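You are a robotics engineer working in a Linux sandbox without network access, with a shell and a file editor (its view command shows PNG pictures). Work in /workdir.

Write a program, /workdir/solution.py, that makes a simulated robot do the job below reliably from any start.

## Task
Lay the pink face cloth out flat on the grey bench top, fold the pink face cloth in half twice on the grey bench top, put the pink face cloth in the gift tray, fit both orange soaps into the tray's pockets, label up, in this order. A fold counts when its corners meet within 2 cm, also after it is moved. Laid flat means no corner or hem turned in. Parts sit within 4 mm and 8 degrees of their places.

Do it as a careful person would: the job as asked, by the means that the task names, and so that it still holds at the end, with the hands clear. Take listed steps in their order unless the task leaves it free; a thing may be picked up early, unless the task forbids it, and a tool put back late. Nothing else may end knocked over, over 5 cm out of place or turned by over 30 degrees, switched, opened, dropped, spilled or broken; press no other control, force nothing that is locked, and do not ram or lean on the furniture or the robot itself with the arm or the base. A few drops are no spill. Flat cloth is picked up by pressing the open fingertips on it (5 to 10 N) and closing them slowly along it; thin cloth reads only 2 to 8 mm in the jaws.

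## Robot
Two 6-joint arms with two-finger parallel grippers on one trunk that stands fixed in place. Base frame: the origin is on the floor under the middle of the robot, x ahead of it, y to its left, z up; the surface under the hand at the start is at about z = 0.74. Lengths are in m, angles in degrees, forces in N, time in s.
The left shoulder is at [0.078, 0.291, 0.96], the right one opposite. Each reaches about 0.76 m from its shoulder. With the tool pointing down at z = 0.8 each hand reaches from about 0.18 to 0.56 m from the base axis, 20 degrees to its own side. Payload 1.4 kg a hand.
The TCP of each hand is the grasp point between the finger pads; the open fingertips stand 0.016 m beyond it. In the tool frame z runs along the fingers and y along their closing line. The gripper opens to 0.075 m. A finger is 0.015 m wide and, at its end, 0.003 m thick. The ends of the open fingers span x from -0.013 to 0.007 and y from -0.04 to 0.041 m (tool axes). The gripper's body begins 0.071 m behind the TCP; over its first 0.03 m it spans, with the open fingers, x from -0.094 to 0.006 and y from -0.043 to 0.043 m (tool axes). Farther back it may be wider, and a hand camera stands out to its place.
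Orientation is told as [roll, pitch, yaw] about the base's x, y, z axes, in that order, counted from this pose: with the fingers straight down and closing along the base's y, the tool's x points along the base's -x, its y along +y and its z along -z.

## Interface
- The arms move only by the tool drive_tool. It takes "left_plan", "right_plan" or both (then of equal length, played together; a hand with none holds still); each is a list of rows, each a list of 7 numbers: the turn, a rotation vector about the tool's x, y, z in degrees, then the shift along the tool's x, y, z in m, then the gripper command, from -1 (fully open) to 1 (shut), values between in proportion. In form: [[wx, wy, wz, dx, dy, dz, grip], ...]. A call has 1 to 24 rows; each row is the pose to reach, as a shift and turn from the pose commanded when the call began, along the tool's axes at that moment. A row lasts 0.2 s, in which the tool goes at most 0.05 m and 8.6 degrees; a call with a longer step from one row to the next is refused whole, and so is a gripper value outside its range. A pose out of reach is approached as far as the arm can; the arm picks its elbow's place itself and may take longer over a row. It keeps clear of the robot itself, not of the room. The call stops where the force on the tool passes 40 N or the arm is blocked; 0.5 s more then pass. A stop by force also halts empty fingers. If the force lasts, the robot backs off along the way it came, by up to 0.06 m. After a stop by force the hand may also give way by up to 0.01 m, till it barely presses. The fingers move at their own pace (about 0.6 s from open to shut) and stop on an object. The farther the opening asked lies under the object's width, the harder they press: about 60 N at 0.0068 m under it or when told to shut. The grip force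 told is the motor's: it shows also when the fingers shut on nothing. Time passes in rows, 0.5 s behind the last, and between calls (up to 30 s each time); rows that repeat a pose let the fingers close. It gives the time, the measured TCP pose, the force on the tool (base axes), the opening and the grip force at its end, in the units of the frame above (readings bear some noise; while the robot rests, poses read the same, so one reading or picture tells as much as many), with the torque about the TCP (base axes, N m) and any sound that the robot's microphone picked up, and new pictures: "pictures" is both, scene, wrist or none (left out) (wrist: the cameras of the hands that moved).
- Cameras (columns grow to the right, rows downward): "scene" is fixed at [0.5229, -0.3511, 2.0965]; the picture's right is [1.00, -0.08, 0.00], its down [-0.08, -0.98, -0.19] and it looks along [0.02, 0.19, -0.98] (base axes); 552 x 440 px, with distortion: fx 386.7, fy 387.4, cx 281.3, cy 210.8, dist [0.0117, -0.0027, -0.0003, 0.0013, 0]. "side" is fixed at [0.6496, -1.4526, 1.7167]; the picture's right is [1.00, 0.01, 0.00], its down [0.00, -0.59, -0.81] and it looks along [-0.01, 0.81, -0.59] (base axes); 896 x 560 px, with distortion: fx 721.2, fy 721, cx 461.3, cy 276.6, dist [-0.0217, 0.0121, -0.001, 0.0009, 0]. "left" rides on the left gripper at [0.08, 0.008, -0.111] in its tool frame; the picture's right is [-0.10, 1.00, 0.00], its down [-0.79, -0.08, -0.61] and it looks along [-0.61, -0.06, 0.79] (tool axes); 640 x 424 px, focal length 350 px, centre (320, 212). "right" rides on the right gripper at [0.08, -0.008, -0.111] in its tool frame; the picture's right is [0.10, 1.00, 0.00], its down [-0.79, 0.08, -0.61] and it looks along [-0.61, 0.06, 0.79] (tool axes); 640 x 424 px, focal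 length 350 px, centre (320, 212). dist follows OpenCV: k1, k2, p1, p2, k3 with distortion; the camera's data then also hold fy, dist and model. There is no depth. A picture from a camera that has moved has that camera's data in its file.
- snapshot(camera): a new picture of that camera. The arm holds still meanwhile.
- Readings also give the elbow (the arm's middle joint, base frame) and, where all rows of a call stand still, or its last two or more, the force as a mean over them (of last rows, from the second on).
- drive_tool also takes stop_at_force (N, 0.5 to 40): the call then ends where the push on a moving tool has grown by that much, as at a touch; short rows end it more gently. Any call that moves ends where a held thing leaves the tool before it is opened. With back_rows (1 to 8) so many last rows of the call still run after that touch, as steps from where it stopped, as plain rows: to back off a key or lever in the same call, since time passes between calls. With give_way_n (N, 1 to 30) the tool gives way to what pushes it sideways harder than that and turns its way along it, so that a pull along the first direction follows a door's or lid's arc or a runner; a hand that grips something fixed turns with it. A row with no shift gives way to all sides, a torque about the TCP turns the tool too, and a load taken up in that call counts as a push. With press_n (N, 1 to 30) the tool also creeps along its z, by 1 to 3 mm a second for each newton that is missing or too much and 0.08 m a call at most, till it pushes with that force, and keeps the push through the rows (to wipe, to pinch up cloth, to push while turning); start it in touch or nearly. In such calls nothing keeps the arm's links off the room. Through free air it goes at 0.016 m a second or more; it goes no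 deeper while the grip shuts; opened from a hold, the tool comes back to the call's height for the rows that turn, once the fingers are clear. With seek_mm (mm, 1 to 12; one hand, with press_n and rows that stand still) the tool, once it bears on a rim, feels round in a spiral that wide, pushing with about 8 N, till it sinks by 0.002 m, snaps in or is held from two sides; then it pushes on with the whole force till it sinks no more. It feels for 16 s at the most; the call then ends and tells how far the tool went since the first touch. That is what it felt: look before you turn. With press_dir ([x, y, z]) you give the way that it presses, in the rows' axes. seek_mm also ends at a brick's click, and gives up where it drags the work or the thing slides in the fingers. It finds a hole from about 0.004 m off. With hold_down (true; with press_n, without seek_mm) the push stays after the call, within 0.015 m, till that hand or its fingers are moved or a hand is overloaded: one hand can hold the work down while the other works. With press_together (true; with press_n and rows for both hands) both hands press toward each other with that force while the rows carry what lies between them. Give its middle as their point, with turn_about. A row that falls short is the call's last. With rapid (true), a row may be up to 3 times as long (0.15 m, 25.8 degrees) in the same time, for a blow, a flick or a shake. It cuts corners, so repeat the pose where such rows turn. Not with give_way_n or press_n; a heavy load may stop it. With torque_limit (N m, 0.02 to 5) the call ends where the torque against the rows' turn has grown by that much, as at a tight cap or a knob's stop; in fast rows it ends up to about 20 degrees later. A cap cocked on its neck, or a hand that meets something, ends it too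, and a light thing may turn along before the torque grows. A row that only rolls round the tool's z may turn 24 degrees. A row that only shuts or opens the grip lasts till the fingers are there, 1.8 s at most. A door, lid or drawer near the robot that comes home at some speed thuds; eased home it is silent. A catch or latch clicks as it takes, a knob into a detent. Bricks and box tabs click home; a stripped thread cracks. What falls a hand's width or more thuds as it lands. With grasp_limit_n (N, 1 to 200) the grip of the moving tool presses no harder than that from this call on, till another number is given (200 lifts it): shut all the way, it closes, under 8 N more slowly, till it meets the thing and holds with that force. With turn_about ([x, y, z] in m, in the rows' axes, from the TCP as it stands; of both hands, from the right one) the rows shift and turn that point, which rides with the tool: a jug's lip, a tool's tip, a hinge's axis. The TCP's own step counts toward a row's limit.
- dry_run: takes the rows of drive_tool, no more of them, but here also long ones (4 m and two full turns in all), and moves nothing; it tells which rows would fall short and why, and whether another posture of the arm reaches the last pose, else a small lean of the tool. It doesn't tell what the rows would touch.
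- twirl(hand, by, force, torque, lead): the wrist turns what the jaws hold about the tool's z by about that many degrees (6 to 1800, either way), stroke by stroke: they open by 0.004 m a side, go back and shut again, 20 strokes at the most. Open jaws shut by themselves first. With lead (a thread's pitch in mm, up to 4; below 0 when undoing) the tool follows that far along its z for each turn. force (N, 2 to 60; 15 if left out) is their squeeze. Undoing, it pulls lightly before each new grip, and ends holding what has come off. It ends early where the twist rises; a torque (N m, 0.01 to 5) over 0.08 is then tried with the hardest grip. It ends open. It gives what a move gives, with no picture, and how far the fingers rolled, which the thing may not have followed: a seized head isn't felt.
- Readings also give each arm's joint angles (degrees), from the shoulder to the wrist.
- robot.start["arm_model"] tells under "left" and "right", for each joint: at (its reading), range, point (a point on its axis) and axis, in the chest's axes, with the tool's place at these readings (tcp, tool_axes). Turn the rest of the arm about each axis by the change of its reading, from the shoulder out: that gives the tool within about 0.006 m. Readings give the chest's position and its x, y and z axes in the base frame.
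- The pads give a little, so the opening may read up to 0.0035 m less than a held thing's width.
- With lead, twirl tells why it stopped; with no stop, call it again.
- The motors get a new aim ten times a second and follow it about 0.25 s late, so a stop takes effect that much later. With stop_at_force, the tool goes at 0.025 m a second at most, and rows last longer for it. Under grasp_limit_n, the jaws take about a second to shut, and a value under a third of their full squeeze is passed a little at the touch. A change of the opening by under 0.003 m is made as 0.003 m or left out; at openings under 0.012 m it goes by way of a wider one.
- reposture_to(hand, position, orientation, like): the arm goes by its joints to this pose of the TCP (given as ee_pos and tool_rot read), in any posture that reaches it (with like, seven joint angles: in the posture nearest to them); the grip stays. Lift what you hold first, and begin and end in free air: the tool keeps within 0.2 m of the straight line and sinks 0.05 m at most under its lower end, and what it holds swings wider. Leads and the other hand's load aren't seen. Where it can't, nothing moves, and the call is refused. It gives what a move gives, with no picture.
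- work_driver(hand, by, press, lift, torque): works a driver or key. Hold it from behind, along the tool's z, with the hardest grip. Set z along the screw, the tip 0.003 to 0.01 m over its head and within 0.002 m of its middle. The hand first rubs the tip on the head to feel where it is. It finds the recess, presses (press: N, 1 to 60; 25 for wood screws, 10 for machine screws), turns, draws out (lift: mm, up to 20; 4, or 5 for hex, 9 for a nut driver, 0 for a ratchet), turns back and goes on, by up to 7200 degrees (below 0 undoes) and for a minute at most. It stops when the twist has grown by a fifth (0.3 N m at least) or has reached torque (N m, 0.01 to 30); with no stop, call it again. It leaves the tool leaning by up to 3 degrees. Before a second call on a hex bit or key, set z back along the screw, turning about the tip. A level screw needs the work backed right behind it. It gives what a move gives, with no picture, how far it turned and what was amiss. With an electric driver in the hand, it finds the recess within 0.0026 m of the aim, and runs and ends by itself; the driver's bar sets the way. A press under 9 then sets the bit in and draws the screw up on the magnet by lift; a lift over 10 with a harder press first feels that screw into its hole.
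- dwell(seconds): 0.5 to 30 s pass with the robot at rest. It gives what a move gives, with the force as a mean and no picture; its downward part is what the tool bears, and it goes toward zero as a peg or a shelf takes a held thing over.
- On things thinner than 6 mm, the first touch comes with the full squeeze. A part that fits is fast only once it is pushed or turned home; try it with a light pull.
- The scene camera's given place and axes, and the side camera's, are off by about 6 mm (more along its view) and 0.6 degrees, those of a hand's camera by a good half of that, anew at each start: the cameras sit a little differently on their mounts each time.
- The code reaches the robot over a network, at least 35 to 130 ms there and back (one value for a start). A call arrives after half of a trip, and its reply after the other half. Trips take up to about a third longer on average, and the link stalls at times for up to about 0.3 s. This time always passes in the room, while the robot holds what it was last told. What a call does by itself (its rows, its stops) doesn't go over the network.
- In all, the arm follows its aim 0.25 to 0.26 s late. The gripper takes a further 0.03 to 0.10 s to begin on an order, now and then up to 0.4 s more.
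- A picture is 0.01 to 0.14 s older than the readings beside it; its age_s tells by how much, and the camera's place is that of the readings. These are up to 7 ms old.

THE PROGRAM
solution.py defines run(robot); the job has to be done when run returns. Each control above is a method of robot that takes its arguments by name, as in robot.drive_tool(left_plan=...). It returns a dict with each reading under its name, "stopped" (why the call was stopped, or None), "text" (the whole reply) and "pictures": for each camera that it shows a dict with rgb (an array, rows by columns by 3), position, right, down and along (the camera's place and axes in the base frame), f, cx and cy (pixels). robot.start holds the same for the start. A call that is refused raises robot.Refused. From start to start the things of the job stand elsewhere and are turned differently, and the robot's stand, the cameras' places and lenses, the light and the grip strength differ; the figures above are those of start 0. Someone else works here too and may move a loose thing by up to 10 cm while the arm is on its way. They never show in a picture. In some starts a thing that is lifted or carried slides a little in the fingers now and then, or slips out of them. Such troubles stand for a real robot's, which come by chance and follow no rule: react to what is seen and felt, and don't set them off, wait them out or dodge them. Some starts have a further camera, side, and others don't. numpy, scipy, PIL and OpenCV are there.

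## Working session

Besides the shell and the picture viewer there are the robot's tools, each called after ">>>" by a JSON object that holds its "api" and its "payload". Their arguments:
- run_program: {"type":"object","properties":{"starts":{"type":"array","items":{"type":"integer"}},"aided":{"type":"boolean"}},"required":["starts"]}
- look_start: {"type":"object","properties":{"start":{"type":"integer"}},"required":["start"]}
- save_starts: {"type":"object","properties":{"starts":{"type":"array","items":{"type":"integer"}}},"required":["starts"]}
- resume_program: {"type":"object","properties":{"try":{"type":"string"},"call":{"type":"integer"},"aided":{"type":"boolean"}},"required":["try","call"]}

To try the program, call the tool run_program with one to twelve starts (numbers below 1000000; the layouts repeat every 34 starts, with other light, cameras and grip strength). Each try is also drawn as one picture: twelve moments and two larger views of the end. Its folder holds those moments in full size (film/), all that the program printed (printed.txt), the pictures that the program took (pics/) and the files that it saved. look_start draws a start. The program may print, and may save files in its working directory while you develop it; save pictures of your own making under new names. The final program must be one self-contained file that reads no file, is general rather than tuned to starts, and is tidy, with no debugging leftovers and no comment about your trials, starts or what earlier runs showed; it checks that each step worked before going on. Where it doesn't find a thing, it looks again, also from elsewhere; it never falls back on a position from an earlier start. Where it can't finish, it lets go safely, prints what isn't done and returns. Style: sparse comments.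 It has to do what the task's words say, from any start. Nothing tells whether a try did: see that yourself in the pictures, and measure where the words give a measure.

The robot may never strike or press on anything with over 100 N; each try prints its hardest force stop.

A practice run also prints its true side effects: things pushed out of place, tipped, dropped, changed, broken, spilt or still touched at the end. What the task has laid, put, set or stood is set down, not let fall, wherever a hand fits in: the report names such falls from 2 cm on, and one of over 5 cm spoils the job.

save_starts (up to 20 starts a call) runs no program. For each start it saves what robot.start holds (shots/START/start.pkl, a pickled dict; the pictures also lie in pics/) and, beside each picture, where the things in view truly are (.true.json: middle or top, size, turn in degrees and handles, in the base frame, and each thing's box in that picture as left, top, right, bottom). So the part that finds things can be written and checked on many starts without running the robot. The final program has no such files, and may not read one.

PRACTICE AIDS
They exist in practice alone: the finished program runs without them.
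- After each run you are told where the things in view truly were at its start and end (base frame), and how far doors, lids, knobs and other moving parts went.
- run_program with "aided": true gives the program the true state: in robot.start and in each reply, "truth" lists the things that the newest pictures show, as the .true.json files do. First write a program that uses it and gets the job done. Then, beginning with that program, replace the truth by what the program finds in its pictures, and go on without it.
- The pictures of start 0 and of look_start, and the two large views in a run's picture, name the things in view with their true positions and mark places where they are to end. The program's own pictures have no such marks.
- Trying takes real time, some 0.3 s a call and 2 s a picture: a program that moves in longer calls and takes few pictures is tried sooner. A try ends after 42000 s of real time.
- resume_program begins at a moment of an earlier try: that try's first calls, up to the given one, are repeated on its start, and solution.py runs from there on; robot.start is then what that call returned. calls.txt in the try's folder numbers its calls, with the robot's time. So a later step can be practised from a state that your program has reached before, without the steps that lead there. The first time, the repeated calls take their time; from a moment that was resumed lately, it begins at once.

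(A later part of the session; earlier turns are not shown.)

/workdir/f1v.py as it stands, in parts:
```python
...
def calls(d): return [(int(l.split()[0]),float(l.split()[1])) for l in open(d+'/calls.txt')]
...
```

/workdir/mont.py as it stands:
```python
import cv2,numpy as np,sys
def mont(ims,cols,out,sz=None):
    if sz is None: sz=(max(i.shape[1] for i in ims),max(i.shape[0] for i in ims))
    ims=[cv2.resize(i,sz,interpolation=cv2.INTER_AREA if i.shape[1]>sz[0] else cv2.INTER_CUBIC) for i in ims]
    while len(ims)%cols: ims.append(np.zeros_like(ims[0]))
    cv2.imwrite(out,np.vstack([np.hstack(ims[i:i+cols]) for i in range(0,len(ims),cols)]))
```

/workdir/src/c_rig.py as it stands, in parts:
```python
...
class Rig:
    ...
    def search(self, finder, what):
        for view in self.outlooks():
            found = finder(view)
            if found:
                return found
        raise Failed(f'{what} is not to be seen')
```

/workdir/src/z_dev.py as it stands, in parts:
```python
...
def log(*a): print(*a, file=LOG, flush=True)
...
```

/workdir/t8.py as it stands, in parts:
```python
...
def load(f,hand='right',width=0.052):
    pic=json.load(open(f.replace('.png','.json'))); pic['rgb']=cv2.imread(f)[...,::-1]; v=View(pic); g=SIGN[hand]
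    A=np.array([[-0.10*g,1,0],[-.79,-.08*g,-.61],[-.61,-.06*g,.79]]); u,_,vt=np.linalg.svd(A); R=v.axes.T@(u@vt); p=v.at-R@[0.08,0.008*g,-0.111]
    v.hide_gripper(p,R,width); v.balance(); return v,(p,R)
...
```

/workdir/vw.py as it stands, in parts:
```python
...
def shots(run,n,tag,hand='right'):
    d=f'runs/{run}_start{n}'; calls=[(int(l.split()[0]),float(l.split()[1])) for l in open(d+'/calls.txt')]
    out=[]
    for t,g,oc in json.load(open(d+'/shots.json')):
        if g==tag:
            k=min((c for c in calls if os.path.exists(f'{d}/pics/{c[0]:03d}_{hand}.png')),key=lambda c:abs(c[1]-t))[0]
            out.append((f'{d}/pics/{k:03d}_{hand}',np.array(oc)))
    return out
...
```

```bash
cd /workdir; cat an2.py; sed -n '/^FOLD1/,/^ST fold1/p' runs/028_start12/log.txt | cut -c1-210
```

```text
import re,sys,numpy as np,glob
from scipy.spatial.transform import Rotation as Rot
def nums(s): return [np.array(eval(x)) for x in re.findall(r'\[[-\d, ]+\]',s)]
def arr(s): return np.array([float(x) for x in s.split()])
rows=[]
for d in sum([sorted(glob.glob(f'runs/{r}_start*')) for r in sys.argv[1:]],[]):
    L=open(d+'/log.txt').read().split('\n')
    if 'FOLD1' not in L: continue
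    i1=[i for i,l in enumerate(L) if l=='FOLD1'][-1]; j=[i for i,l in enumerate(L) if l.startswith('ST fold1') and i>i1]
    if not j: continue
    S=L[i1:j[0]+1]; oc=np.array(eval([l for l in L[:i1] if l.startswith('LOOK')][-1].split('oc=')[1]))*1000
    tr=lambda t:[nums(l) for l in S if l.startswith('TR '+t)]
    if not tr('placed'): continue
    k=np.argsort(oc[:,0]); near,far=oc[k[:2]],oc[k[2:]]; near=near[np.argsort(-near[:,1])]; far=far[np.argsort(-far[:,1])]
    u=(far.mean(0)-near.mean(0))[:2]; u/=np.linalg.norm(u); st=nums(S[-1]); b=[l for l in S if l.startswith('BITE')][0].split()
    for s,h in enumerate('lr'):
        t=[l for l in S if re.match(rf'  touch +t=\d+ {h}',l)][-1]; p=arr(re.search(r'p=\[(.*?)\]',t)[1])*1000; R=Rot.from_euler('xyz',arr(re.search(r'rot=\[(.*?)\]',t)[1]),degrees=True).as_matrix()@np.diag([-1,1,-1]); w=float(re.search(r'w=([\d.]+)',t)[1])*1000
        pin=(p+16*R[:,2])[:2]@u+w/2; g=float(b[3+5*s]); r=pin-near[s,:2]@u-g
        P=tr('pinch')[0][4*s:]; Q=tr('placed')[0][4*s:]; O=tr('open')[0][4*s:]; W=float(re.search(r'w=([\d.]+)',[l for l in S if re.match(rf'  (pinch|regrip) +t=\d+ {h}',l)][-1])[1])*1000
        place=Q[0][0]-r-Q[2][0]+g; gap=st[1-s][0]
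        rows.append((d[5:].replace('_start',' '),h,'low' if tr('low') else 'hi ',g,r,P[0][0]-pin,P[2][0]-far[s,:2]@u,W,P[1][2],Q[1][0]-Q[0][0]+r,Q[1][2],place,O[2][0]-Q[2][0],gap,gap-place,st[2][2-s]))
print('run h rel | gauge rerr tipmove Dmove w zC_pinch | C-tip zC place | Dslide | gap flap zC')
for r in rows: print(*r[:3],*[f'{x:5.1f}' if i==4 else f'{x:4.0f}' for i,x in enumerate(r[3:])])
A=np.array([r[3:] for r in rows],float); print('std',A.std(0).round(1)); print('corr flap',np.corrcoef(A.T)[-2].round(2))
FOLD1
  sight left [-3.  0.] [ 4. 19.] 0.97
  sight right [3. 0.] [-11.  26.] 0.95
  sight left [1. 1.] [ 1. 19.] 0.97
  sight right [0. 0.] [-8. 26.] 0.95
  touch   t=116 l p=[0.297 0.281 0.759] e=[-15.6   2.1  -2.1] rot=[ 12. -14. -88.] F=[2. 1. 4.] w=0.0394 ff=0.0
  touch   t=116 r p=[0.316 0.049 0.766] e=[-4.4 -3.2  6.1] rot=[-15. -20. 100.] F=[1. 1. 6.] w=0.0393 ff=0.1
  touch   t=119 l p=[0.32  0.28  0.758] e=[3.7 1.1 0.3] rot=[ -2. -14. -85.] F=[ 0. -2.  7.] w=0.0393 ff=0.1
  touch   t=119 r p=[0.327 0.054 0.763] e=[2.8 1.7 6.6] rot=[  2. -22.  93.] F=[-2. -2.  9.] w=0.0393 ff=0.1
  sight left [ 3. -1.] [ 2. 20.] 0.94
  gauge l in=1.2 side=2.0 level=-0.2
  sight right [-4. -3.] [-8. 26.] 0.92
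  gauge r in=7.4 side=4.2 level=5.2
NOTE again
  touch   t=124 l p=[0.315 0.279 0.757] e=[-0.8  1.8 -0. ] rot=[ -3. -14. -85.] F=[1. 1. 7.] w=0.0393 ff=0.1
  touch   t=124 r p=[0.321 0.053 0.764] e=[3.  4.1 6.8] rot=[  3. -22.  93.] F=[ 1. -1. 10.] w=0.0393 ff=0.2
  sight left [-2. -3.] [ 1. 18.] 0.95
  gauge l in=1.8 side=4.7 level=-0.6
  sight right [-3. -2.] [-14.  22.] 0.92
  gauge r in=6.6 side=5.8 level=5.3
NOTE again
  touch   t=128 l p=[0.314 0.274 0.758] e=[-0.4  0.3  0.8] rot=[ -3. -14. -85.] F=[-1.  1.  9.] w=0.0393 ff=0.0
  touch   t=128 r p=[0.314 0.045 0.763] e=[0.5 1.4 6.6] rot=[  3. -22.  93.] F=[-1. -3. 10.] w=0.0393 ff=0.1
  sight left [-6. -2.] [-0. 14.] 0.95
  gauge l in=6.0 side=2.0 level=0.1
  sight right [-2. -1.] [-19.  17.] 0.93
  gauge r in=2.9 side=2.2 level=5.0
  LEVEL l layers=1 bench=-0.3 step=2.2 trim=-2.7
  LEVEL r layers=1 bench=7.4 step=0.3 trim=-5.5
  pinch   t=131 l p=[0.325 0.275 0.756] e=[-5.5 -0.1 -0.6] rot=[  7. -14. -87.] F=[-6.  0. 11.] w=0.0034 ff=16.2
  pinch   t=131 r p=[0.327 0.051 0.762] e=[-3.7  4.1  6.5] rot=[ -5. -22.  96.] F=[-6. -5. 11.] w=0.0037 ff=6.6
TR pinch L tip [347, 244, 2] C [345, 253, 24] D [574, 263, 3] sh [-5, 13] | R tip [333, 32, 9] B [342, 10, 15] A [580, -5, 3] sh [-20, 17] top 24
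BITE l gauged 33 true 36 r gauged 30 true 26
  carry   t=136 l p=[0.357 0.266 0.817] e=[ 5.  -1.6  1.8] rot=[  1. -14. -86.] F=[-7. -2.  0.] w=0.0032 ff=14.6
  carry   t=136 r p=[0.365 0.039 0.817] e=[0.4 1.9 2.5] rot=[ -0. -22.  94.] F=[-7. -6.  1.] w=0.0036 ff=5.7
TR lay L tip [373, 234, 62] C [373, 242, 83] D [475, 267, 3] sh [-5, 13] | R tip [367, 17, 62] B [375, -5, 67] A [486, -1, 3] sh [-20, 17] top 83
  sight left [4. 9.] [-6. 12.] 0.97
  sight right [21.  2.] [-21.  16.] 0.95
  carry   t=138 l p=[0.395 0.276 0.785] e=[ 6.3 -2.7  1.7] rot=[  1. -15. -86.] F=[-6. -1.  1.] w=0.0032 ff=14.8
  carry   t=138 r p=[0.419 0.045 0.788] e=[1.1 4.5 4.8] rot=[ -0. -23.  94.] F=[-10.  -6.   1.] w=0.0036 ff=6.1
TR lay L tip [405, 243, 28] C [404, 250, 49] D [474, 267, 3] sh [-1, 22] | R tip [420, 17, 28] B [427, -4, 34] A [488, -1, 3] sh [2, 18] top 49
  sight left [-1.  1.] [-2. 21.] 0.97
  sight right [3. 0.] [ 0. 18.] 0.95
  carry   t=142 l p=[0.41  0.279 0.781] e=[ 2.4 -1.9  1.2] rot=[  0. -14. -86.] F=[-7. -2.  1.] w=0.0032 ff=14.3
  carry   t=142 r p=[0.442 0.043 0.779] e=[1.  1.1 0.3] rot=[ -0. -22.  95.] F=[-9. -7.  1.] w=0.0037 ff=5.6
TR lay L tip [422, 244, 23] C [423, 252, 45] D [471, 271, 3] sh [-2, 23] | R tip [442, 16, 24] B [450, -4, 30] A [504, 6, 3] sh [5, 18] top 45
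  sight left [0. 3.] [-3. 22.] 0.95
  sight right [16.  7.] [ 3. 18.] 0.98
  carry   t=146 l p=[0.415 0.282 0.78 ] e=[ 0.  -1.5  0.7] rot=[ -0. -14. -86.] F=[-6. -2.  1.] w=0.0032 ff=14.7
  carry   t=146 r p=[0.464 0.051 0.779] e=[-0.4  1.3  0.3] rot=[ -0. -22.  94.] F=[-13.  -8.   1.] w=0.0037 ff=5.6
TR lay L tip [432, 246, 25] C [432, 254, 46] D [466, 277, 3] sh [-1, 26] | R tip [466, 21, 24] B [473, 1, 29] A [524, 16, 3] sh [21, 23] top 46
  sight left [-3.  4.] [-3. 25.] 0.92
  sight right None [19. 25.] 0.96
TR placed L tip [432, 246, 25] C [432, 254, 46] D [466, 277, 3] sh [-4, 30] | R tip [466, 21, 24] B [473, 1, 29] A [524, 16, 3] sh [21, 23] top 46
  carry   t=148 l p=[0.439 0.291 0.807] e=[ 2.   1.9 -2.3] rot=[  0. -14. -86.] F=[-0. -0. -4.] w=0.0547 ff=0.0
  carry   t=148 r p=[0.487 0.046 0.8  ] e=[-1.2 -4.5 -8.4] rot=[ -2. -24.  95.] F=[12. 10. -1.] w=0.0549 ff=0.1
TR open L tip [457, 253, 52] C [463, 264, 11] D [466, 278, 3] sh [-4, 30] | R tip [490, 15, 46] B [499, 4, 11] A [524, 16, 3] sh [21, 23] top 22
LOOK t=155/870 area=0.54 angles=[107, 100, 89, 102] open=0.55 top=0.762 oc=[[0.445, 0.299, 0.751], [0.497, 0.042, 0.751], [0.522, 0.056, 0.743], [0.448, 0.313, 0.743]]
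ST fold1 B-A[-28, -7] C-D[-6, -13] z [3, 11, 11, 3] A [520, -76] D [511, 191] top 22 t=155
```

```bash
cd /workdir; cat f1v.py; cat vw.py; cat pv.py; ls runs/028_start12 runs/028_start12/pics | head -40; head -30 runs/028_start12/calls.txt
```

```text
import sys,re,glob,os,cv2,numpy as np
from mont import mont
def calls(d): return [(int(l.split()[0]),float(l.split()[1])) for l in open(d+'/calls.txt')]
def pics(d,h): return [int(os.path.basename(f)[:3]) for f in sorted(glob.glob(f'{d}/pics/*_{h}.png'))]
if __name__=='__main__':
    run=sys.argv[1]; ims=[]
    for a in sys.argv[2:]:
        n,h=a[:-1],dict(l='left',r='right')[a[-1]]; d=f'runs/{run}_start{n}'; L=open(d+'/log.txt').read()
        L=L[L.rindex('FOLD1'):]; t0=float(re.search(r'pinch +t=(\d+)',L)[1]); t1=float(re.search(r'ST fold1.*t=(\d+)',L)[1]); T=dict(calls(d)); T[0]=0
        P=pics(d,h); pre=[k for k in P if T[k]<t0-1][-1]; post=[k for k in P if t0-1<=T[k]<t1]
        low='TR low' in L[:L.index('ST fold1')]
        for k in (pre,post[0],post[-4 if low else -2],post[-2] if low else post[-1]):
            im=cv2.imread(f'{d}/pics/{k:03d}_{h}.png')[::-1,::-1][170:400,190:490].copy(); cv2.putText(im,f'{a} {k}',(3,14),0,0.5,(0,0,255),1); ims.append(im)
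    mont(ims,4,'v/m0.png',(330,253))
import json,sys,cv2,glob,os,numpy as np
from mont import mont
def shots(run,n,tag,hand='right'):
    d=f'runs/{run}_start{n}'; calls=[(int(l.split()[0]),float(l.split()[1])) for l in open(d+'/calls.txt')]
    out=[]
    for t,g,oc in json.load(open(d+'/shots.json')):
        if g==tag:
            k=min((c for c in calls if os.path.exists(f'{d}/pics/{c[0]:03d}_{hand}.png')),key=lambda c:abs(c[1]-t))[0]
            out.append((f'{d}/pics/{k:03d}_{hand}',np.array(oc)))
    return out
if __name__=='__main__':
    ims=[]
    for n in sys.argv[4:]:
        f,oc=shots(sys.argv[1],n,sys.argv[2])[int(sys.argv[3])]
        im=cv2.imread(f+'.png')[::-1,::-1][170:400,150:490].copy()
        d=((oc-oc[0])*1000).round().astype(int)
        cv2.putText(im,f'{n} '+' '.join(f'{a}{x[0]},{x[1]},{x[2]}' for a,x in zip('BCD',d[1:])),(3,14),0,0.45,(255,0,0),1); ims.append(im)
    mont(ims,3,'v/m0.png',(540,365))
import sys,glob,cv2,os
from mont import mont
d=glob.glob('runs/'+sys.argv[1]+'*')[0]; cols=int(sys.argv[2]); w=int(sys.argv[3])
fs=[]
for a in sys.argv[4:]: fs+=sorted(glob.glob(d+'/pics/'+a+'*.png')) or sorted(glob.glob(d+'/'+a+'*.png')) or sorted(glob.glob(d+'/'+a+'*.jpg'))
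ims=[]
for f in fs:
    im=cv2.imread(f)
    if f.endswith(('left.png','right.png')): im=im[::-1,::-1][130:,100:540].copy()
    cv2.putText(im,f.split('/')[-1][:-4],(5,22),0,0.7,(0,0,255),2); ims.append(im)
mont(ims,cols,'v/m0.png',(w,int(w*ims[0].shape[0]/ims[0].shape[1]))); print(len(ims))
runs/028_start12:
calls.txt
film
film.png
log.txt
pics
printed.txt
shots.json
solution.py

runs/028_start12/pics:
000_left.json
000_left.png
000_right.json
000_right.png
000_scene.json
000_scene.png
000_side.json
000_side.png
003_scene.json
003_scene.png
005_left.json
005_left.png
010_scene.json
010_scene.png
012_left.json
012_left.png
017_scene.json
017_scene.png
019_left.json
019_left.png
025_left.json
025_left.png
038_scene.json
038_scene.png
040_left.json
040_left.png
045_left.json
045_left.png
058_scene.json
1 0.2 s dry_run
2 3.4 s drive_tool
3 3.5 s snapshot
4 4.1 s dry_run
5 7.2 s drive_tool
6 8.4 s drive_tool
7 8.5 s dry_run
8 11.2 s drive_tool
9 11.3 s snapshot
10 11.9 s dry_run
11 14.9 s drive_tool
12 16.2 s drive_tool
13 16.3 s dry_run
14 18.9 s drive_tool
15 19.0 s snapshot
16 19.7 s dry_run
17 23.1 s drive_tool
18 23.3 s dry_run
19 24.7 s drive_tool
20 25.7 s drive_tool
21 26.7 s drive_tool
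22 27.6 s drive_tool
23 29.0 s drive_tool
24 32.3 s drive_tool
25 32.4 s dry_run
26 33.6 s drive_tool
27 33.7 s dry_run
28 36.1 s drive_tool
29 43.0 s drive_tool
30 44.4 s drive_tool
```

```bash
cd /workdir; cat > an3.py <<'E'
import re,sys,numpy as np,glob
def nums(s): return [np.array(eval(x)) for x in re.findall(r'\[[-\d, ]+\]',s)]
for d in sum([sorted(glob.glob(f'runs/{r}_start*')) for r in sys.argv[1:]],[]):
    L=open(d+'/log.txt').read().split('\n')
    if 'FOLD1' not in L: continue
    i1=[i for i,l in enumerate(L) if l=='FOLD1'][-1]; j=[i for i,l in enumerate(L) if l.startswith('ST fold1') and i>i1]
    if not j: continue
    S=L[i1:j[0]+1]
    tr=lambda t:[nums(l) for l in S if l.startswith('TR '+t)]
    if not tr('placed'): continue
    st=nums(S[-1]); b=[l for l in S if l.startswith('BITE')][0].split()
    for s,h in enumerate('lr'):
        W=float(re.search(r'w=([\d.]+)',[l for l in S if re.match(rf'  (pinch|regrip) +t=\d+ {h}',l)][-1])[1])*1000
        lay=[x[4*s:] for x in tr('lay')]; Q=tr('placed')[0][4*s:]; O=tr('open')[0][4*s:]; P=tr('pinch')[0][4*s:]
        print(f"{d[5:].replace('_start',' '):7s}{h} {'lo' if tr('low') else 'hi'} g={b[3+5*s]} t={b[5+5*s]} w={W:.1f} | C-D", ' '.join(f'{x[1][0]-x[2][0]:4d}' for x in lay+[Q]).ljust(30),'| Dslide',' '.join(f'{x[2][0]-lay[0][2][0]:3d}' for x in lay[1:]+[O]).ljust(20),f'| zC-ztip {Q[1][2]-Q[0][2]:3d} | travel {st[1-s][0]-(Q[1][0]-Q[2][0]):3d} gap {st[1-s][0]:4d} z {st[2][2-s]}')
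E
python3 an3.py 026 028
```

```text
026 10 l hi g=26 t=20 w=4.0 | C-D  -76  -48  -29  -23  -23       | Dslide   0   0   0   0      | zC-ztip   6 | travel  38 gap   15 z 15
026 10 r hi g=26 t=23 w=3.5 | C-D -102  -61  -43  -35  -35       | Dslide   0   1   2   1      | zC-ztip  -3 | travel  36 gap    1 z 16
026 12 l hi g=32 t=40 w=3.9 | C-D  -79  -54  -38  -29  -29       | Dslide   0   0   0   0      | zC-ztip   2 | travel  41 gap   12 z 16
026 12 r hi g=30 t=19 w=4.4 | C-D -110  -72  -46  -36  -36       | Dslide   0  -1  -1  -1      | zC-ztip  -2 | travel  36 gap    0 z 15
026 19 l hi g=30 t=27 w=5.1 | C-D  -81  -53  -30  -25  -25       | Dslide   0   0   1   0      | zC-ztip  18 | travel  35 gap   10 z 9
026 19 r hi g=33 t=28 w=3.9 | C-D -123  -67  -46  -38  -38       | Dslide   0   0   0   1      | zC-ztip  14 | travel  26 gap  -12 z 11
026 2  l hi g=33 t=20 w=4.6 | C-D -106  -53  -40  -32  -32       | Dslide   0   0   0   0      | zC-ztip   1 | travel  42 gap   10 z 16
026 2  r hi g=29 t=16 w=4.6 | C-D -115  -71  -50  -42  -42       | Dslide   3   3   3   3      | zC-ztip  -3 | travel  40 gap   -2 z 16
026 22 l hi g=26 t=15 w=4.4 | C-D  -99  -52  -35  -28  -28       | Dslide   1   1   1   1      | zC-ztip   3 | travel  44 gap   16 z 15
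026 22 r hi g=29 t=22 w=4.2 | C-D -109  -67  -48  -39  -39       | Dslide   0   0   0   0      | zC-ztip  -1 | travel  38 gap   -1 z 13
026 26 l hi g=40 t=34 w=4.4 | C-D  -91  -62  -47  -43  -43       | Dslide   0   0   0   0      | zC-ztip  -9 | travel  57 gap   14 z 8
026 26 r hi g=29 t=21 w=4.1 | C-D -129 -101  -82  -79  -79       | Dslide   0   1   0  -1      | zC-ztip  -3 | travel  41 gap  -38 z 8
026 3  l hi g=19 t=35 w=3.6 | C-D  -83  -37  -22  -16  -15  -13  | Dslide   0   2   4   5   8  | zC-ztip  12 | travel  19 gap    6 z 18
026 3  r hi g=26 t=18 w=5.3 | C-D -104  -49  -30  -28  -28  -27  | Dslide   1   2   8  15  17  | zC-ztip   4 | travel  16 gap  -11 z 15
026 33 l hi g=27 t=27 w=4.7 | C-D -100  -60  -37  -30  -30       | Dslide   0  -1  -1   0      | zC-ztip   1 | travel  35 gap    5 z 19
026 33 r hi g=31 t=16 w=4.9 | C-D -123  -77  -58  -48  -48       | Dslide   0   0   1   1      | zC-ztip  -4 | travel  38 gap  -10 z 17
026 4  l hi g=25 t=19 w=4.5 | C-D  -91  -52  -33  -25  -25       | Dslide   0   0   0   0      | zC-ztip   1 | travel  32 gap    7 z 21
026 4  r hi g=25 t=23 w=4.5 | C-D  -99  -65  -41  -31  -31       | Dslide  -1  -1   0  -2      | zC-ztip   0 | travel  22 gap   -9 z 12
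026 5  l hi g=27 t=27 w=4.4 | C-D  -72  -58  -35  -27  -27       | Dslide   0   0   3   3      | zC-ztip   6 | travel  31 gap    4 z 17
026 5  r hi g=30 t=29 w=3.6 | C-D -106  -64  -44  -33  -33       | Dslide   0  -1   0   0      | zC-ztip   9 | travel  26 gap   -7 z 11
026 8  l hi g=41 t=31 w=4.7 | C-D  -98  -74  -58  -53  -48  -46  | Dslide   0   3  10  12  13  | zC-ztip -10 | travel  58 gap   12 z 6
026 8  r hi g=35 t=21 w=4.4 | C-D -131  -66  -56  -57  -54  -55  | Dslide   1   6  18  27  36  | zC-ztip  -3 | travel  49 gap   -6 z 15
026 9  l hi g=31 t=18 w=4.5 | C-D -108  -50  -36  -33  -30  -30  | Dslide  -1   0   0   0   0  | zC-ztip  -1 | travel  47 gap   17 z 15
026 9  r hi g=30 t=39 w=5.1 | C-D  -99  -69  -45  -45  -37  -35  | Dslide   1   5  14  17  17  | zC-ztip  14 | travel  47 gap   12 z 3
028 10 l hi g=29 t=28 w=4.3 | C-D  -94  -64  -45  -36  -36  -36  | Dslide   0   0   0   0   0  | zC-ztip   7 | travel  40 gap    4 z 8
028 10 r hi g=27 t=23 w=4.5 | C-D  -96  -58  -43  -34  -31  -31  | Dslide   1   7  11  13  12  | zC-ztip  -3 | travel  34 gap    3 z 16
028 12 l hi g=33 t=36 w=3.4 | C-D -102  -70  -48  -34  -34       | Dslide  -1  -4  -9  -9      | zC-ztip  21 | travel  28 gap   -6 z 11
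028 12 r hi g=30 t=26 w=3.7 | C-D -111  -61  -54  -51  -51       | Dslide   2  18  38  38      | zC-ztip   5 | travel  23 gap  -28 z 11
028 19 l lo g=22 t=28 w=3.6 | C-D  -84  -54  -33  -25  -24  -24  | Dslide   0   0   0   0  -2  | zC-ztip  15 | travel  28 gap    4 z 9
028 19 r lo g=28 t=28 w=3.7 | C-D -101  -58  -42  -37  -35  -36  | Dslide   0   4  10  14  20  | zC-ztip  10 | travel  27 gap   -9 z 9
028 2  l hi g=28 t=15 w=4.3 | C-D -113  -62  -49  -41  -41       | Dslide   0   0   0   1      | zC-ztip   1 | travel  43 gap    2 z 17
028 2  r hi g=31 t=15 w=4.6 | C-D -115  -71  -51  -43  -43       | Dslide   4   7   8   8      | zC-ztip  -2 | travel  42 gap   -1 z 16
028 22 l hi g=21 t=6 w=4.2 | C-D -127  -73  -58  -52  -48  -48  | Dslide   1   4   8   9   9  | zC-ztip   1 | travel  45 gap   -3 z 21
028 22 r hi g=25 t=22 w=3.2 | C-D -105  -60  -36  -28  -24  -24  | Dslide   0  -1  -1  -1  -1  | zC-ztip   2 | travel  12 gap  -12 z 13
028 3  l lo g=37 t=27 w=5.3 | C-D -109  -64  -50  -43  -43  -43  | Dslide   0   1   2   2  -3  | zC-ztip  -1 | travel  34 gap   -9 z 18
028 3  r lo g=32 t=16 w=5.0 | C-D -122  -70  -48  -48  -48  -48  | Dslide   3   3   7  11  11  | zC-ztip  -7 | travel  42 gap   -6 z 15
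028 33 l lo g=25 t=21 w=3.4 | C-D -104  -65  -41  -34  -33  -34  | Dslide   0  -2  -2  -2  -2  | zC-ztip   1 | travel  14 gap  -20 z 19
028 33 r lo g=28 t=20 w=4.4 | C-D  -93  -66  -45  -38  -38  -39  | Dslide   4  10  14  18  19  | zC-ztip  -4 | travel  36 gap   -3 z 14
028 4  l hi g=25 t=16 w=4.0 | C-D -102  -55  -37  -28  -28       | Dslide   0   0   0   0      | zC-ztip   2 | travel  17 gap  -11 z 13
028 4  r hi g=24 t=21 w=3.2 | C-D -109  -60  -36  -26  -26       | Dslide   0   1   1   1      | zC-ztip  10 | travel  14 gap  -12 z 12
028 5  l hi g=26 t=35 w=4.2 | C-D  -73  -68  -47  -36  -33  -33  | Dslide   0   0   0   1   1  | zC-ztip   4 | travel  34 gap    1 z 16
028 5  r hi g=27 t=24 w=4.2 | C-D -104  -61  -39  -35  -32  -32  | Dslide   0   1   3   5   5  | zC-ztip  -3 | travel  38 gap    6 z 16
028 8  l lo g=24 t=21 w=3.2 | C-D  -96  -61  -40  -31  -28  -27  | Dslide   0   1   1   1  -1  | zC-ztip  12 | travel  23 gap   -4 z 13
028 8  r lo g=28 t=21 w=4.6 | C-D -106  -54  -45  -43  -41  -41  | Dslide   2   7  18  23  26  | zC-ztip  -6 | travel  35 gap   -6 z 16
028 9  l lo g=25 t=15 w=4.5 | C-D -113  -59  -44  -37  -37       | Dslide   0   0   1  25      | zC-ztip   4 | travel  54 gap   17 z 12
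028 9  r lo g=26 t=22 w=8.3 | C-D -102  -61  -41  -31  -31       | Dslide   0   1   2  -7      | zC-ztip   5 | travel  37 gap    6 z 11
```

```bash
cd /workdir; cat > vw2.py <<'E'
import json,sys,cv2,glob,os,re,numpy as np
from mont import mont
def tagged(run,n,hand='right'):
    """pictures of the posed views, matched by the logged pose-independent order"""
    d=f'runs/{run}_start{n}'; calls=[(int(l.split()[0]),float(l.split()[1])) for l in open(d+'/calls.txt')]
    out=[]
    for t,g,oc in json.load(open(d+'/shots.json')):
        k=min((c for c in calls if os.path.exists(f'{d}/pics/{c[0]:03d}_{hand}.png')),key=lambda c:abs(c[1]-t))
        out.append((g,f'{d}/pics/{k[0]:03d}_{hand}',np.array(oc),k[1]-t))
    return out
if __name__=='__main__':
    for n in sys.argv[2:]:
        print(n,[(g,f[-9:-6],round(e,1)) for g,f,oc,e in tagged(sys.argv[1],n)])
E
python3 vw2.py 028 10 4 8 22; cat runs/028_start10/pics/000_right.json | head -c 900; python3 vw.py 028 strip55 0 10 12 19 2 22 33 4 5 8
```

```text
10 [('fold1', '095', 0.0), ('strip35', '098', 0.0), ('strip55', '098', -1.7), ('watch', '118', -5.7), ('watch', '118', -10.2), ('watch', '146', 10.4), ('watch', '146', 8.3), ('watch', '146', 6.2), ('fold2', '151', 0.1), ('pack30', '154', 0.1), ('pack46', '154', -1.4), ('pack60', '158', 0.1), ('held', '177', 0.1), ('down', '183', 0.0), ('low', '186', 0.1), ('stow', '190', -3.4), ('tray38', '195', 0.0), ('tray55', '195', -1.5)]
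4 [('fold1', '074', 0.0), ('strip35', '077', -0.8), ('strip55', '081', 1.0), ('watch', '123', 15.1), ('watch', '123', 10.5), ('watch', '123', 7.4), ('watch', '123', 4.3), ('fold2', '129', 0.6), ('pack30', '133', 1.4), ('pack46', '133', 0.0), ('held', '154', 0.0), ('down', '160', -3.4), ('low', '165', 2.3), ('stow', '171', 0.0), ('tray38', '175', 1.4), ('tray55', '175', 0.0)]
8 [('fold1', '090', 0.1), ('strip35', '094', 0.1), ('strip55', '096', 1.0), ('watch', '109', -15.5), ('watch', '141', 12.4), ('watch', '141', 10.3), ('watch', '141', 8.4), ('watch', '141', 5.5), ('fold2', '146', 0.7), ('held', '157', -5.3), ('down', '170', 3.7), ('low', '170', 2.2), ('stow', '175', 0.0), ('tray38', '181', 2.5), ('tray55', '181', 1.0)]
22 [('fold1', '169', 0.2), ('strip35', '171', 0.0), ('strip55', '174', 1.0), ('watch', '198', 0.2), ('watch', '200', -0.9), ('watch', '200', -4.2), ('watch', '200', -6.2), ('watch', '200', -8.3), ('fold2', '226', 5.7), ('pack30', '226', 0.0), ('pack46', '226', -1.6), ('pack60', '231', 0.1), ('held', '244', -7.6), ('down', '257', 1.3), ('low', '257', 0.0), ('stow', '265', 0.1), ('tray38', '269', 1.6), ('tray55', '269', 0.0)]
{"position": [0.2024, -0.439, 1.0904], "right": [-0.0901, 0.9959, 0.0028], "down": [0.7979, 0.0705, 0.5987], "along": [0.5961, 0.0561, -0.801], "f": 349.6, "cx": 320.0, "cy": 212.0, "age_s": 0.084}
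```

View /workdir/v/m0.png

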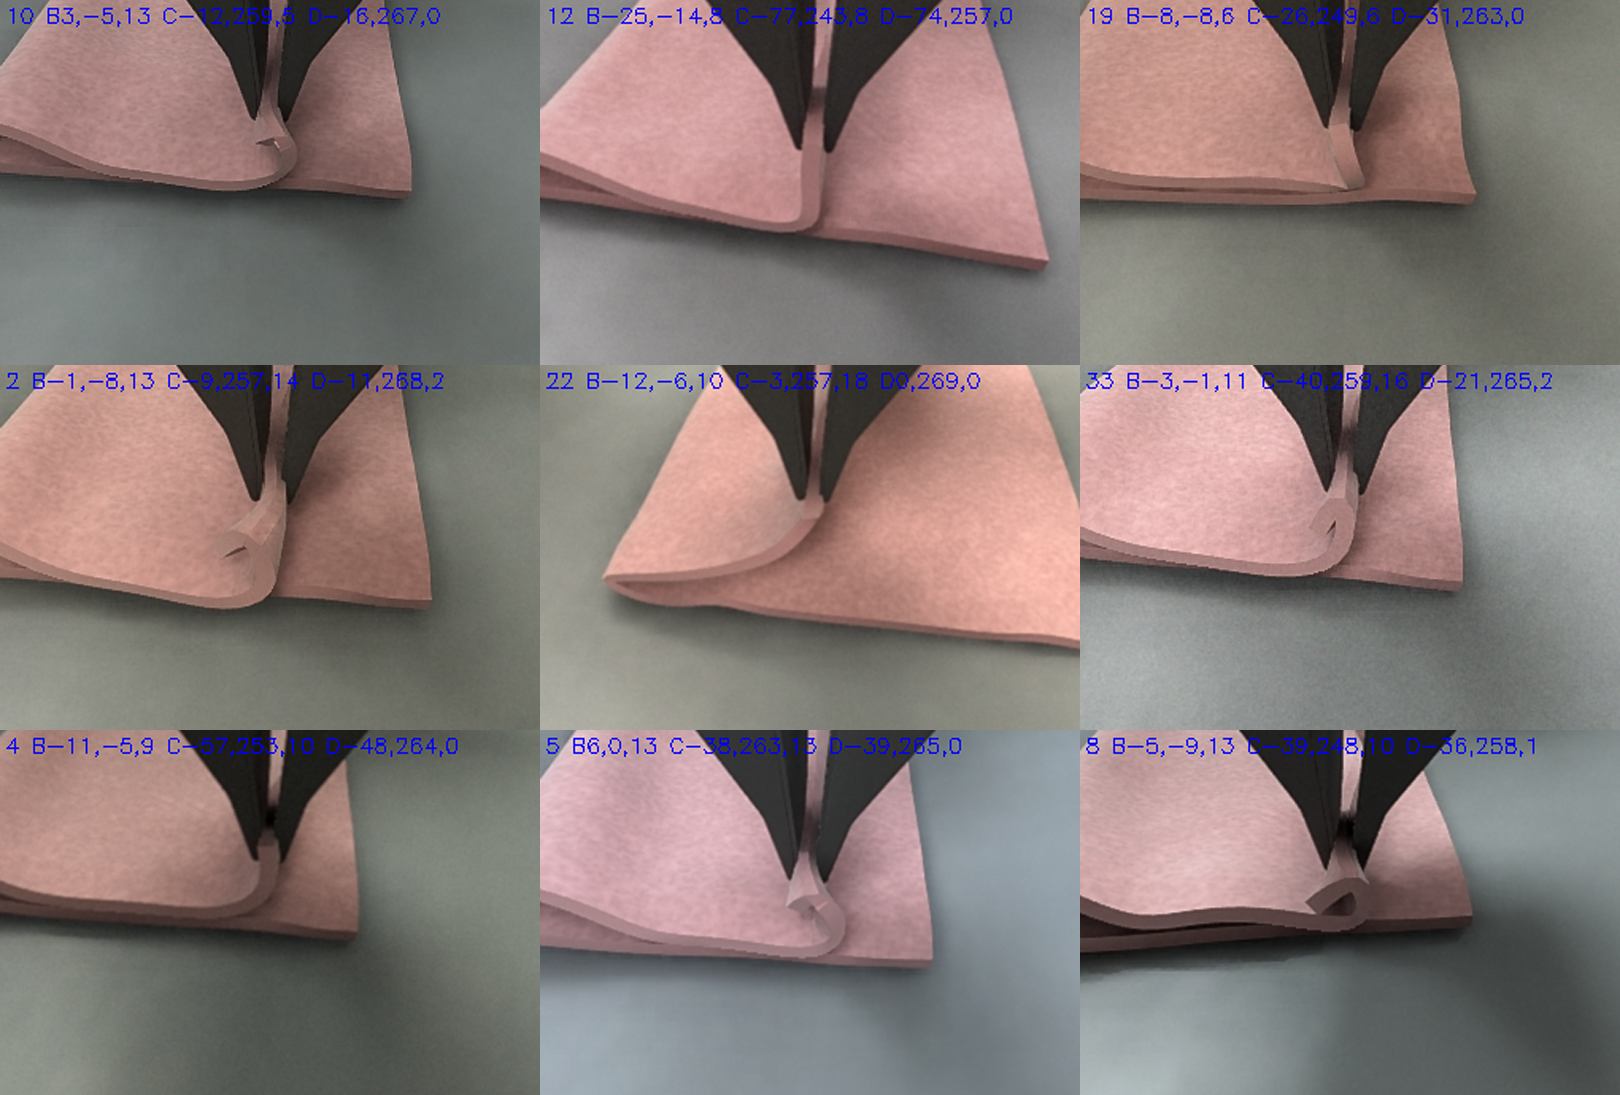

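```bash
cd /workdir; cat > vw2.py <<'E'
import json,sys,cv2,glob,os,re,numpy as np
from mont import mont
def tagged(run,n,hand='right'):
    """posed views: the pictures of a hand that follow the scene picture of a LOOK"""
    d=f'runs/{run}_start{n}'; files=sorted(f[:-4] for f in glob.glob(d+'/pics/*.png')); L=open(d+'/log.txt').read().split('\n')
    scenes=[i for i,f in enumerate(files) if f.endswith('scene')][1:]
    ev=[l for l in L if l.startswith(('LOOK','BITE','SURVEY'))]
    shots=json.load(open(d+'/shots.json')); out={}; k=-1; s=0; j=0
    for l in L:
        if l.startswith(('LOOK','BITE','SURVEY')): k+=1; j=0
        if l.startswith('ST '):
            t,g,oc=shots[s]; s+=1
            if re.match('strip|pack|tray',g):
                c=[f for f in files[scenes[k]:] if f.endswith(hand)]
                out[g]=(c[j],np.array(oc)); j+=1
    return out
if __name__=='__main__':
    run,tag,hand=sys.argv[1:4]; ims=[]
    for n in sys.argv[4:]:
        T=tagged(run,n,hand)
        if tag not in T: continue
        f,oc=T[tag]; im=cv2.imread(f+'.png')[::-1,::-1][190:424,150:490].copy()
        d=((oc-oc[0])*1000).round().astype(int)
        if tag.startswith('strip') and hand=='left': d=((oc-oc[3])*1000).round().astype(int)
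        cv2.putText(im,f'{n} '+' '.join(f'{a}{x[0]},{x[1]},{x[2]}' for a,x in zip('BCD',d[1:])),(3,14),0,0.45,(255,0,0),1); ims.append(im)
    mont(ims,3,'v/m0.png',(540,372))
E
python3 vw2.py 028 strip35 right 10 12 19 2 22 33 4 5 8
```

```text
(no output)
```

View /workdir/v/m0.png

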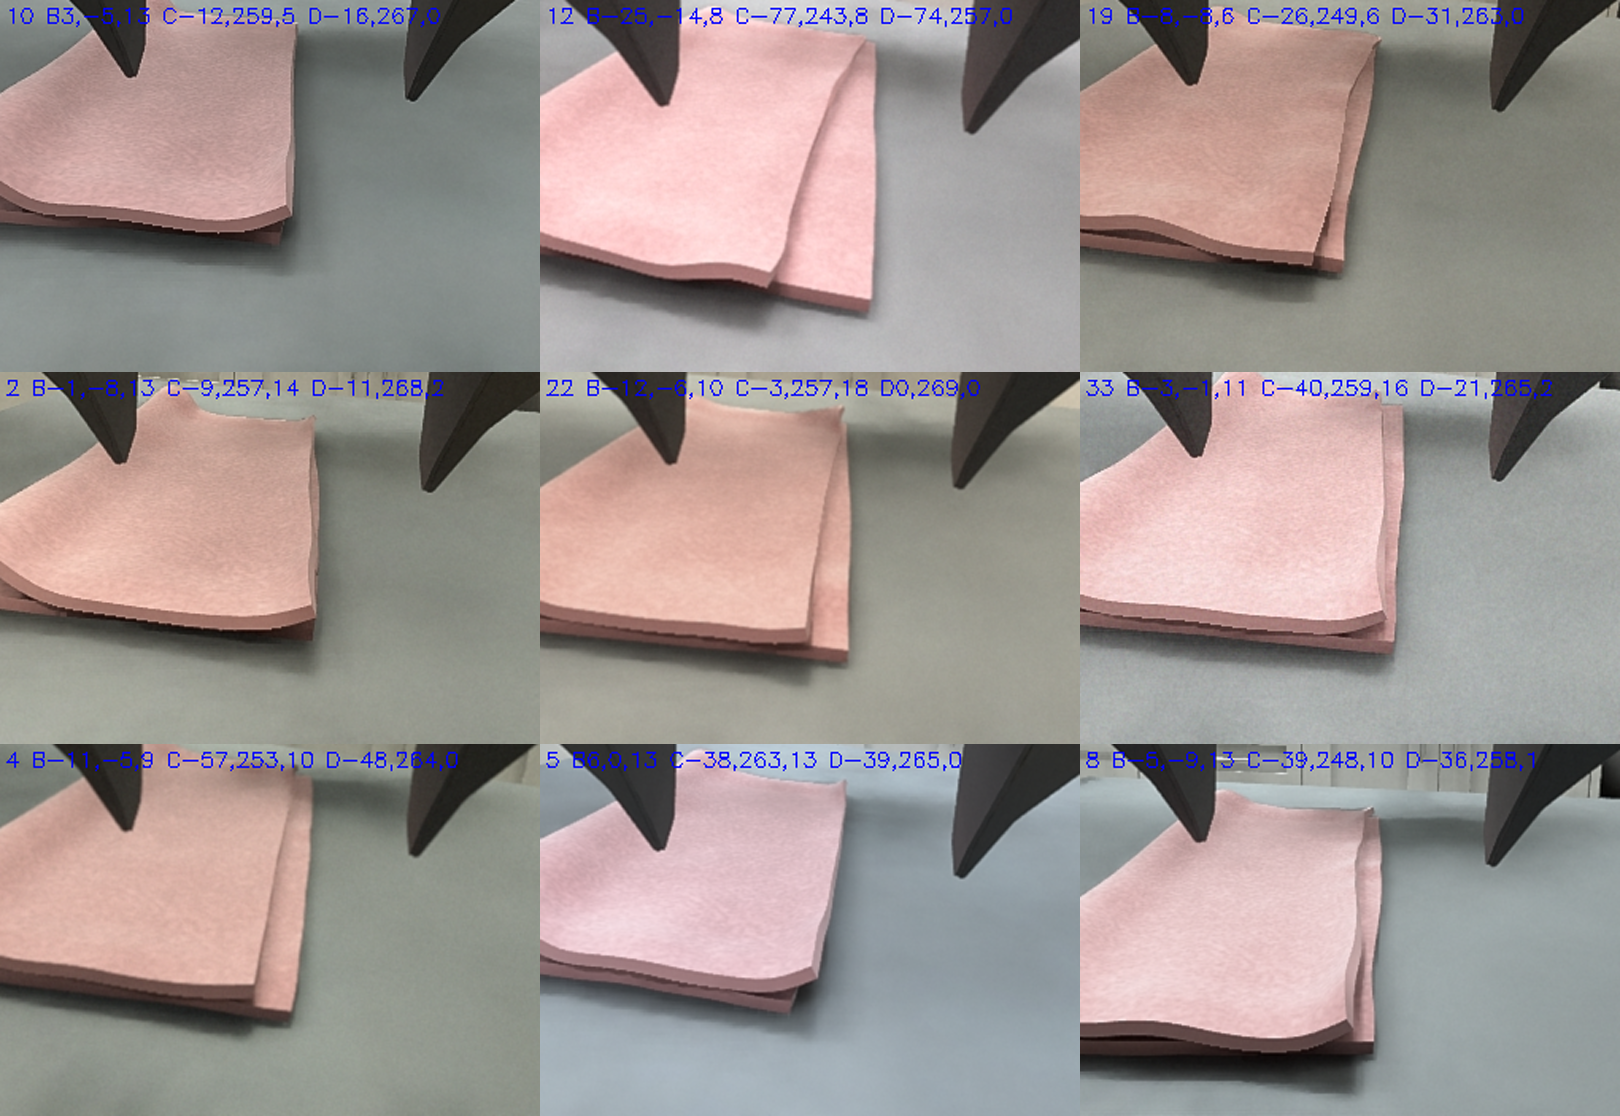

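```bash
cd /workdir; python3 vw2.py 028 pack30 right 10 12 19 2 22 33 4 5 9; cp v/m0.png v/m1.png; python3 vw2.py 028 pack60 right 10 12 19 2 22 33 4 5 9
```

```text
(no output)
```

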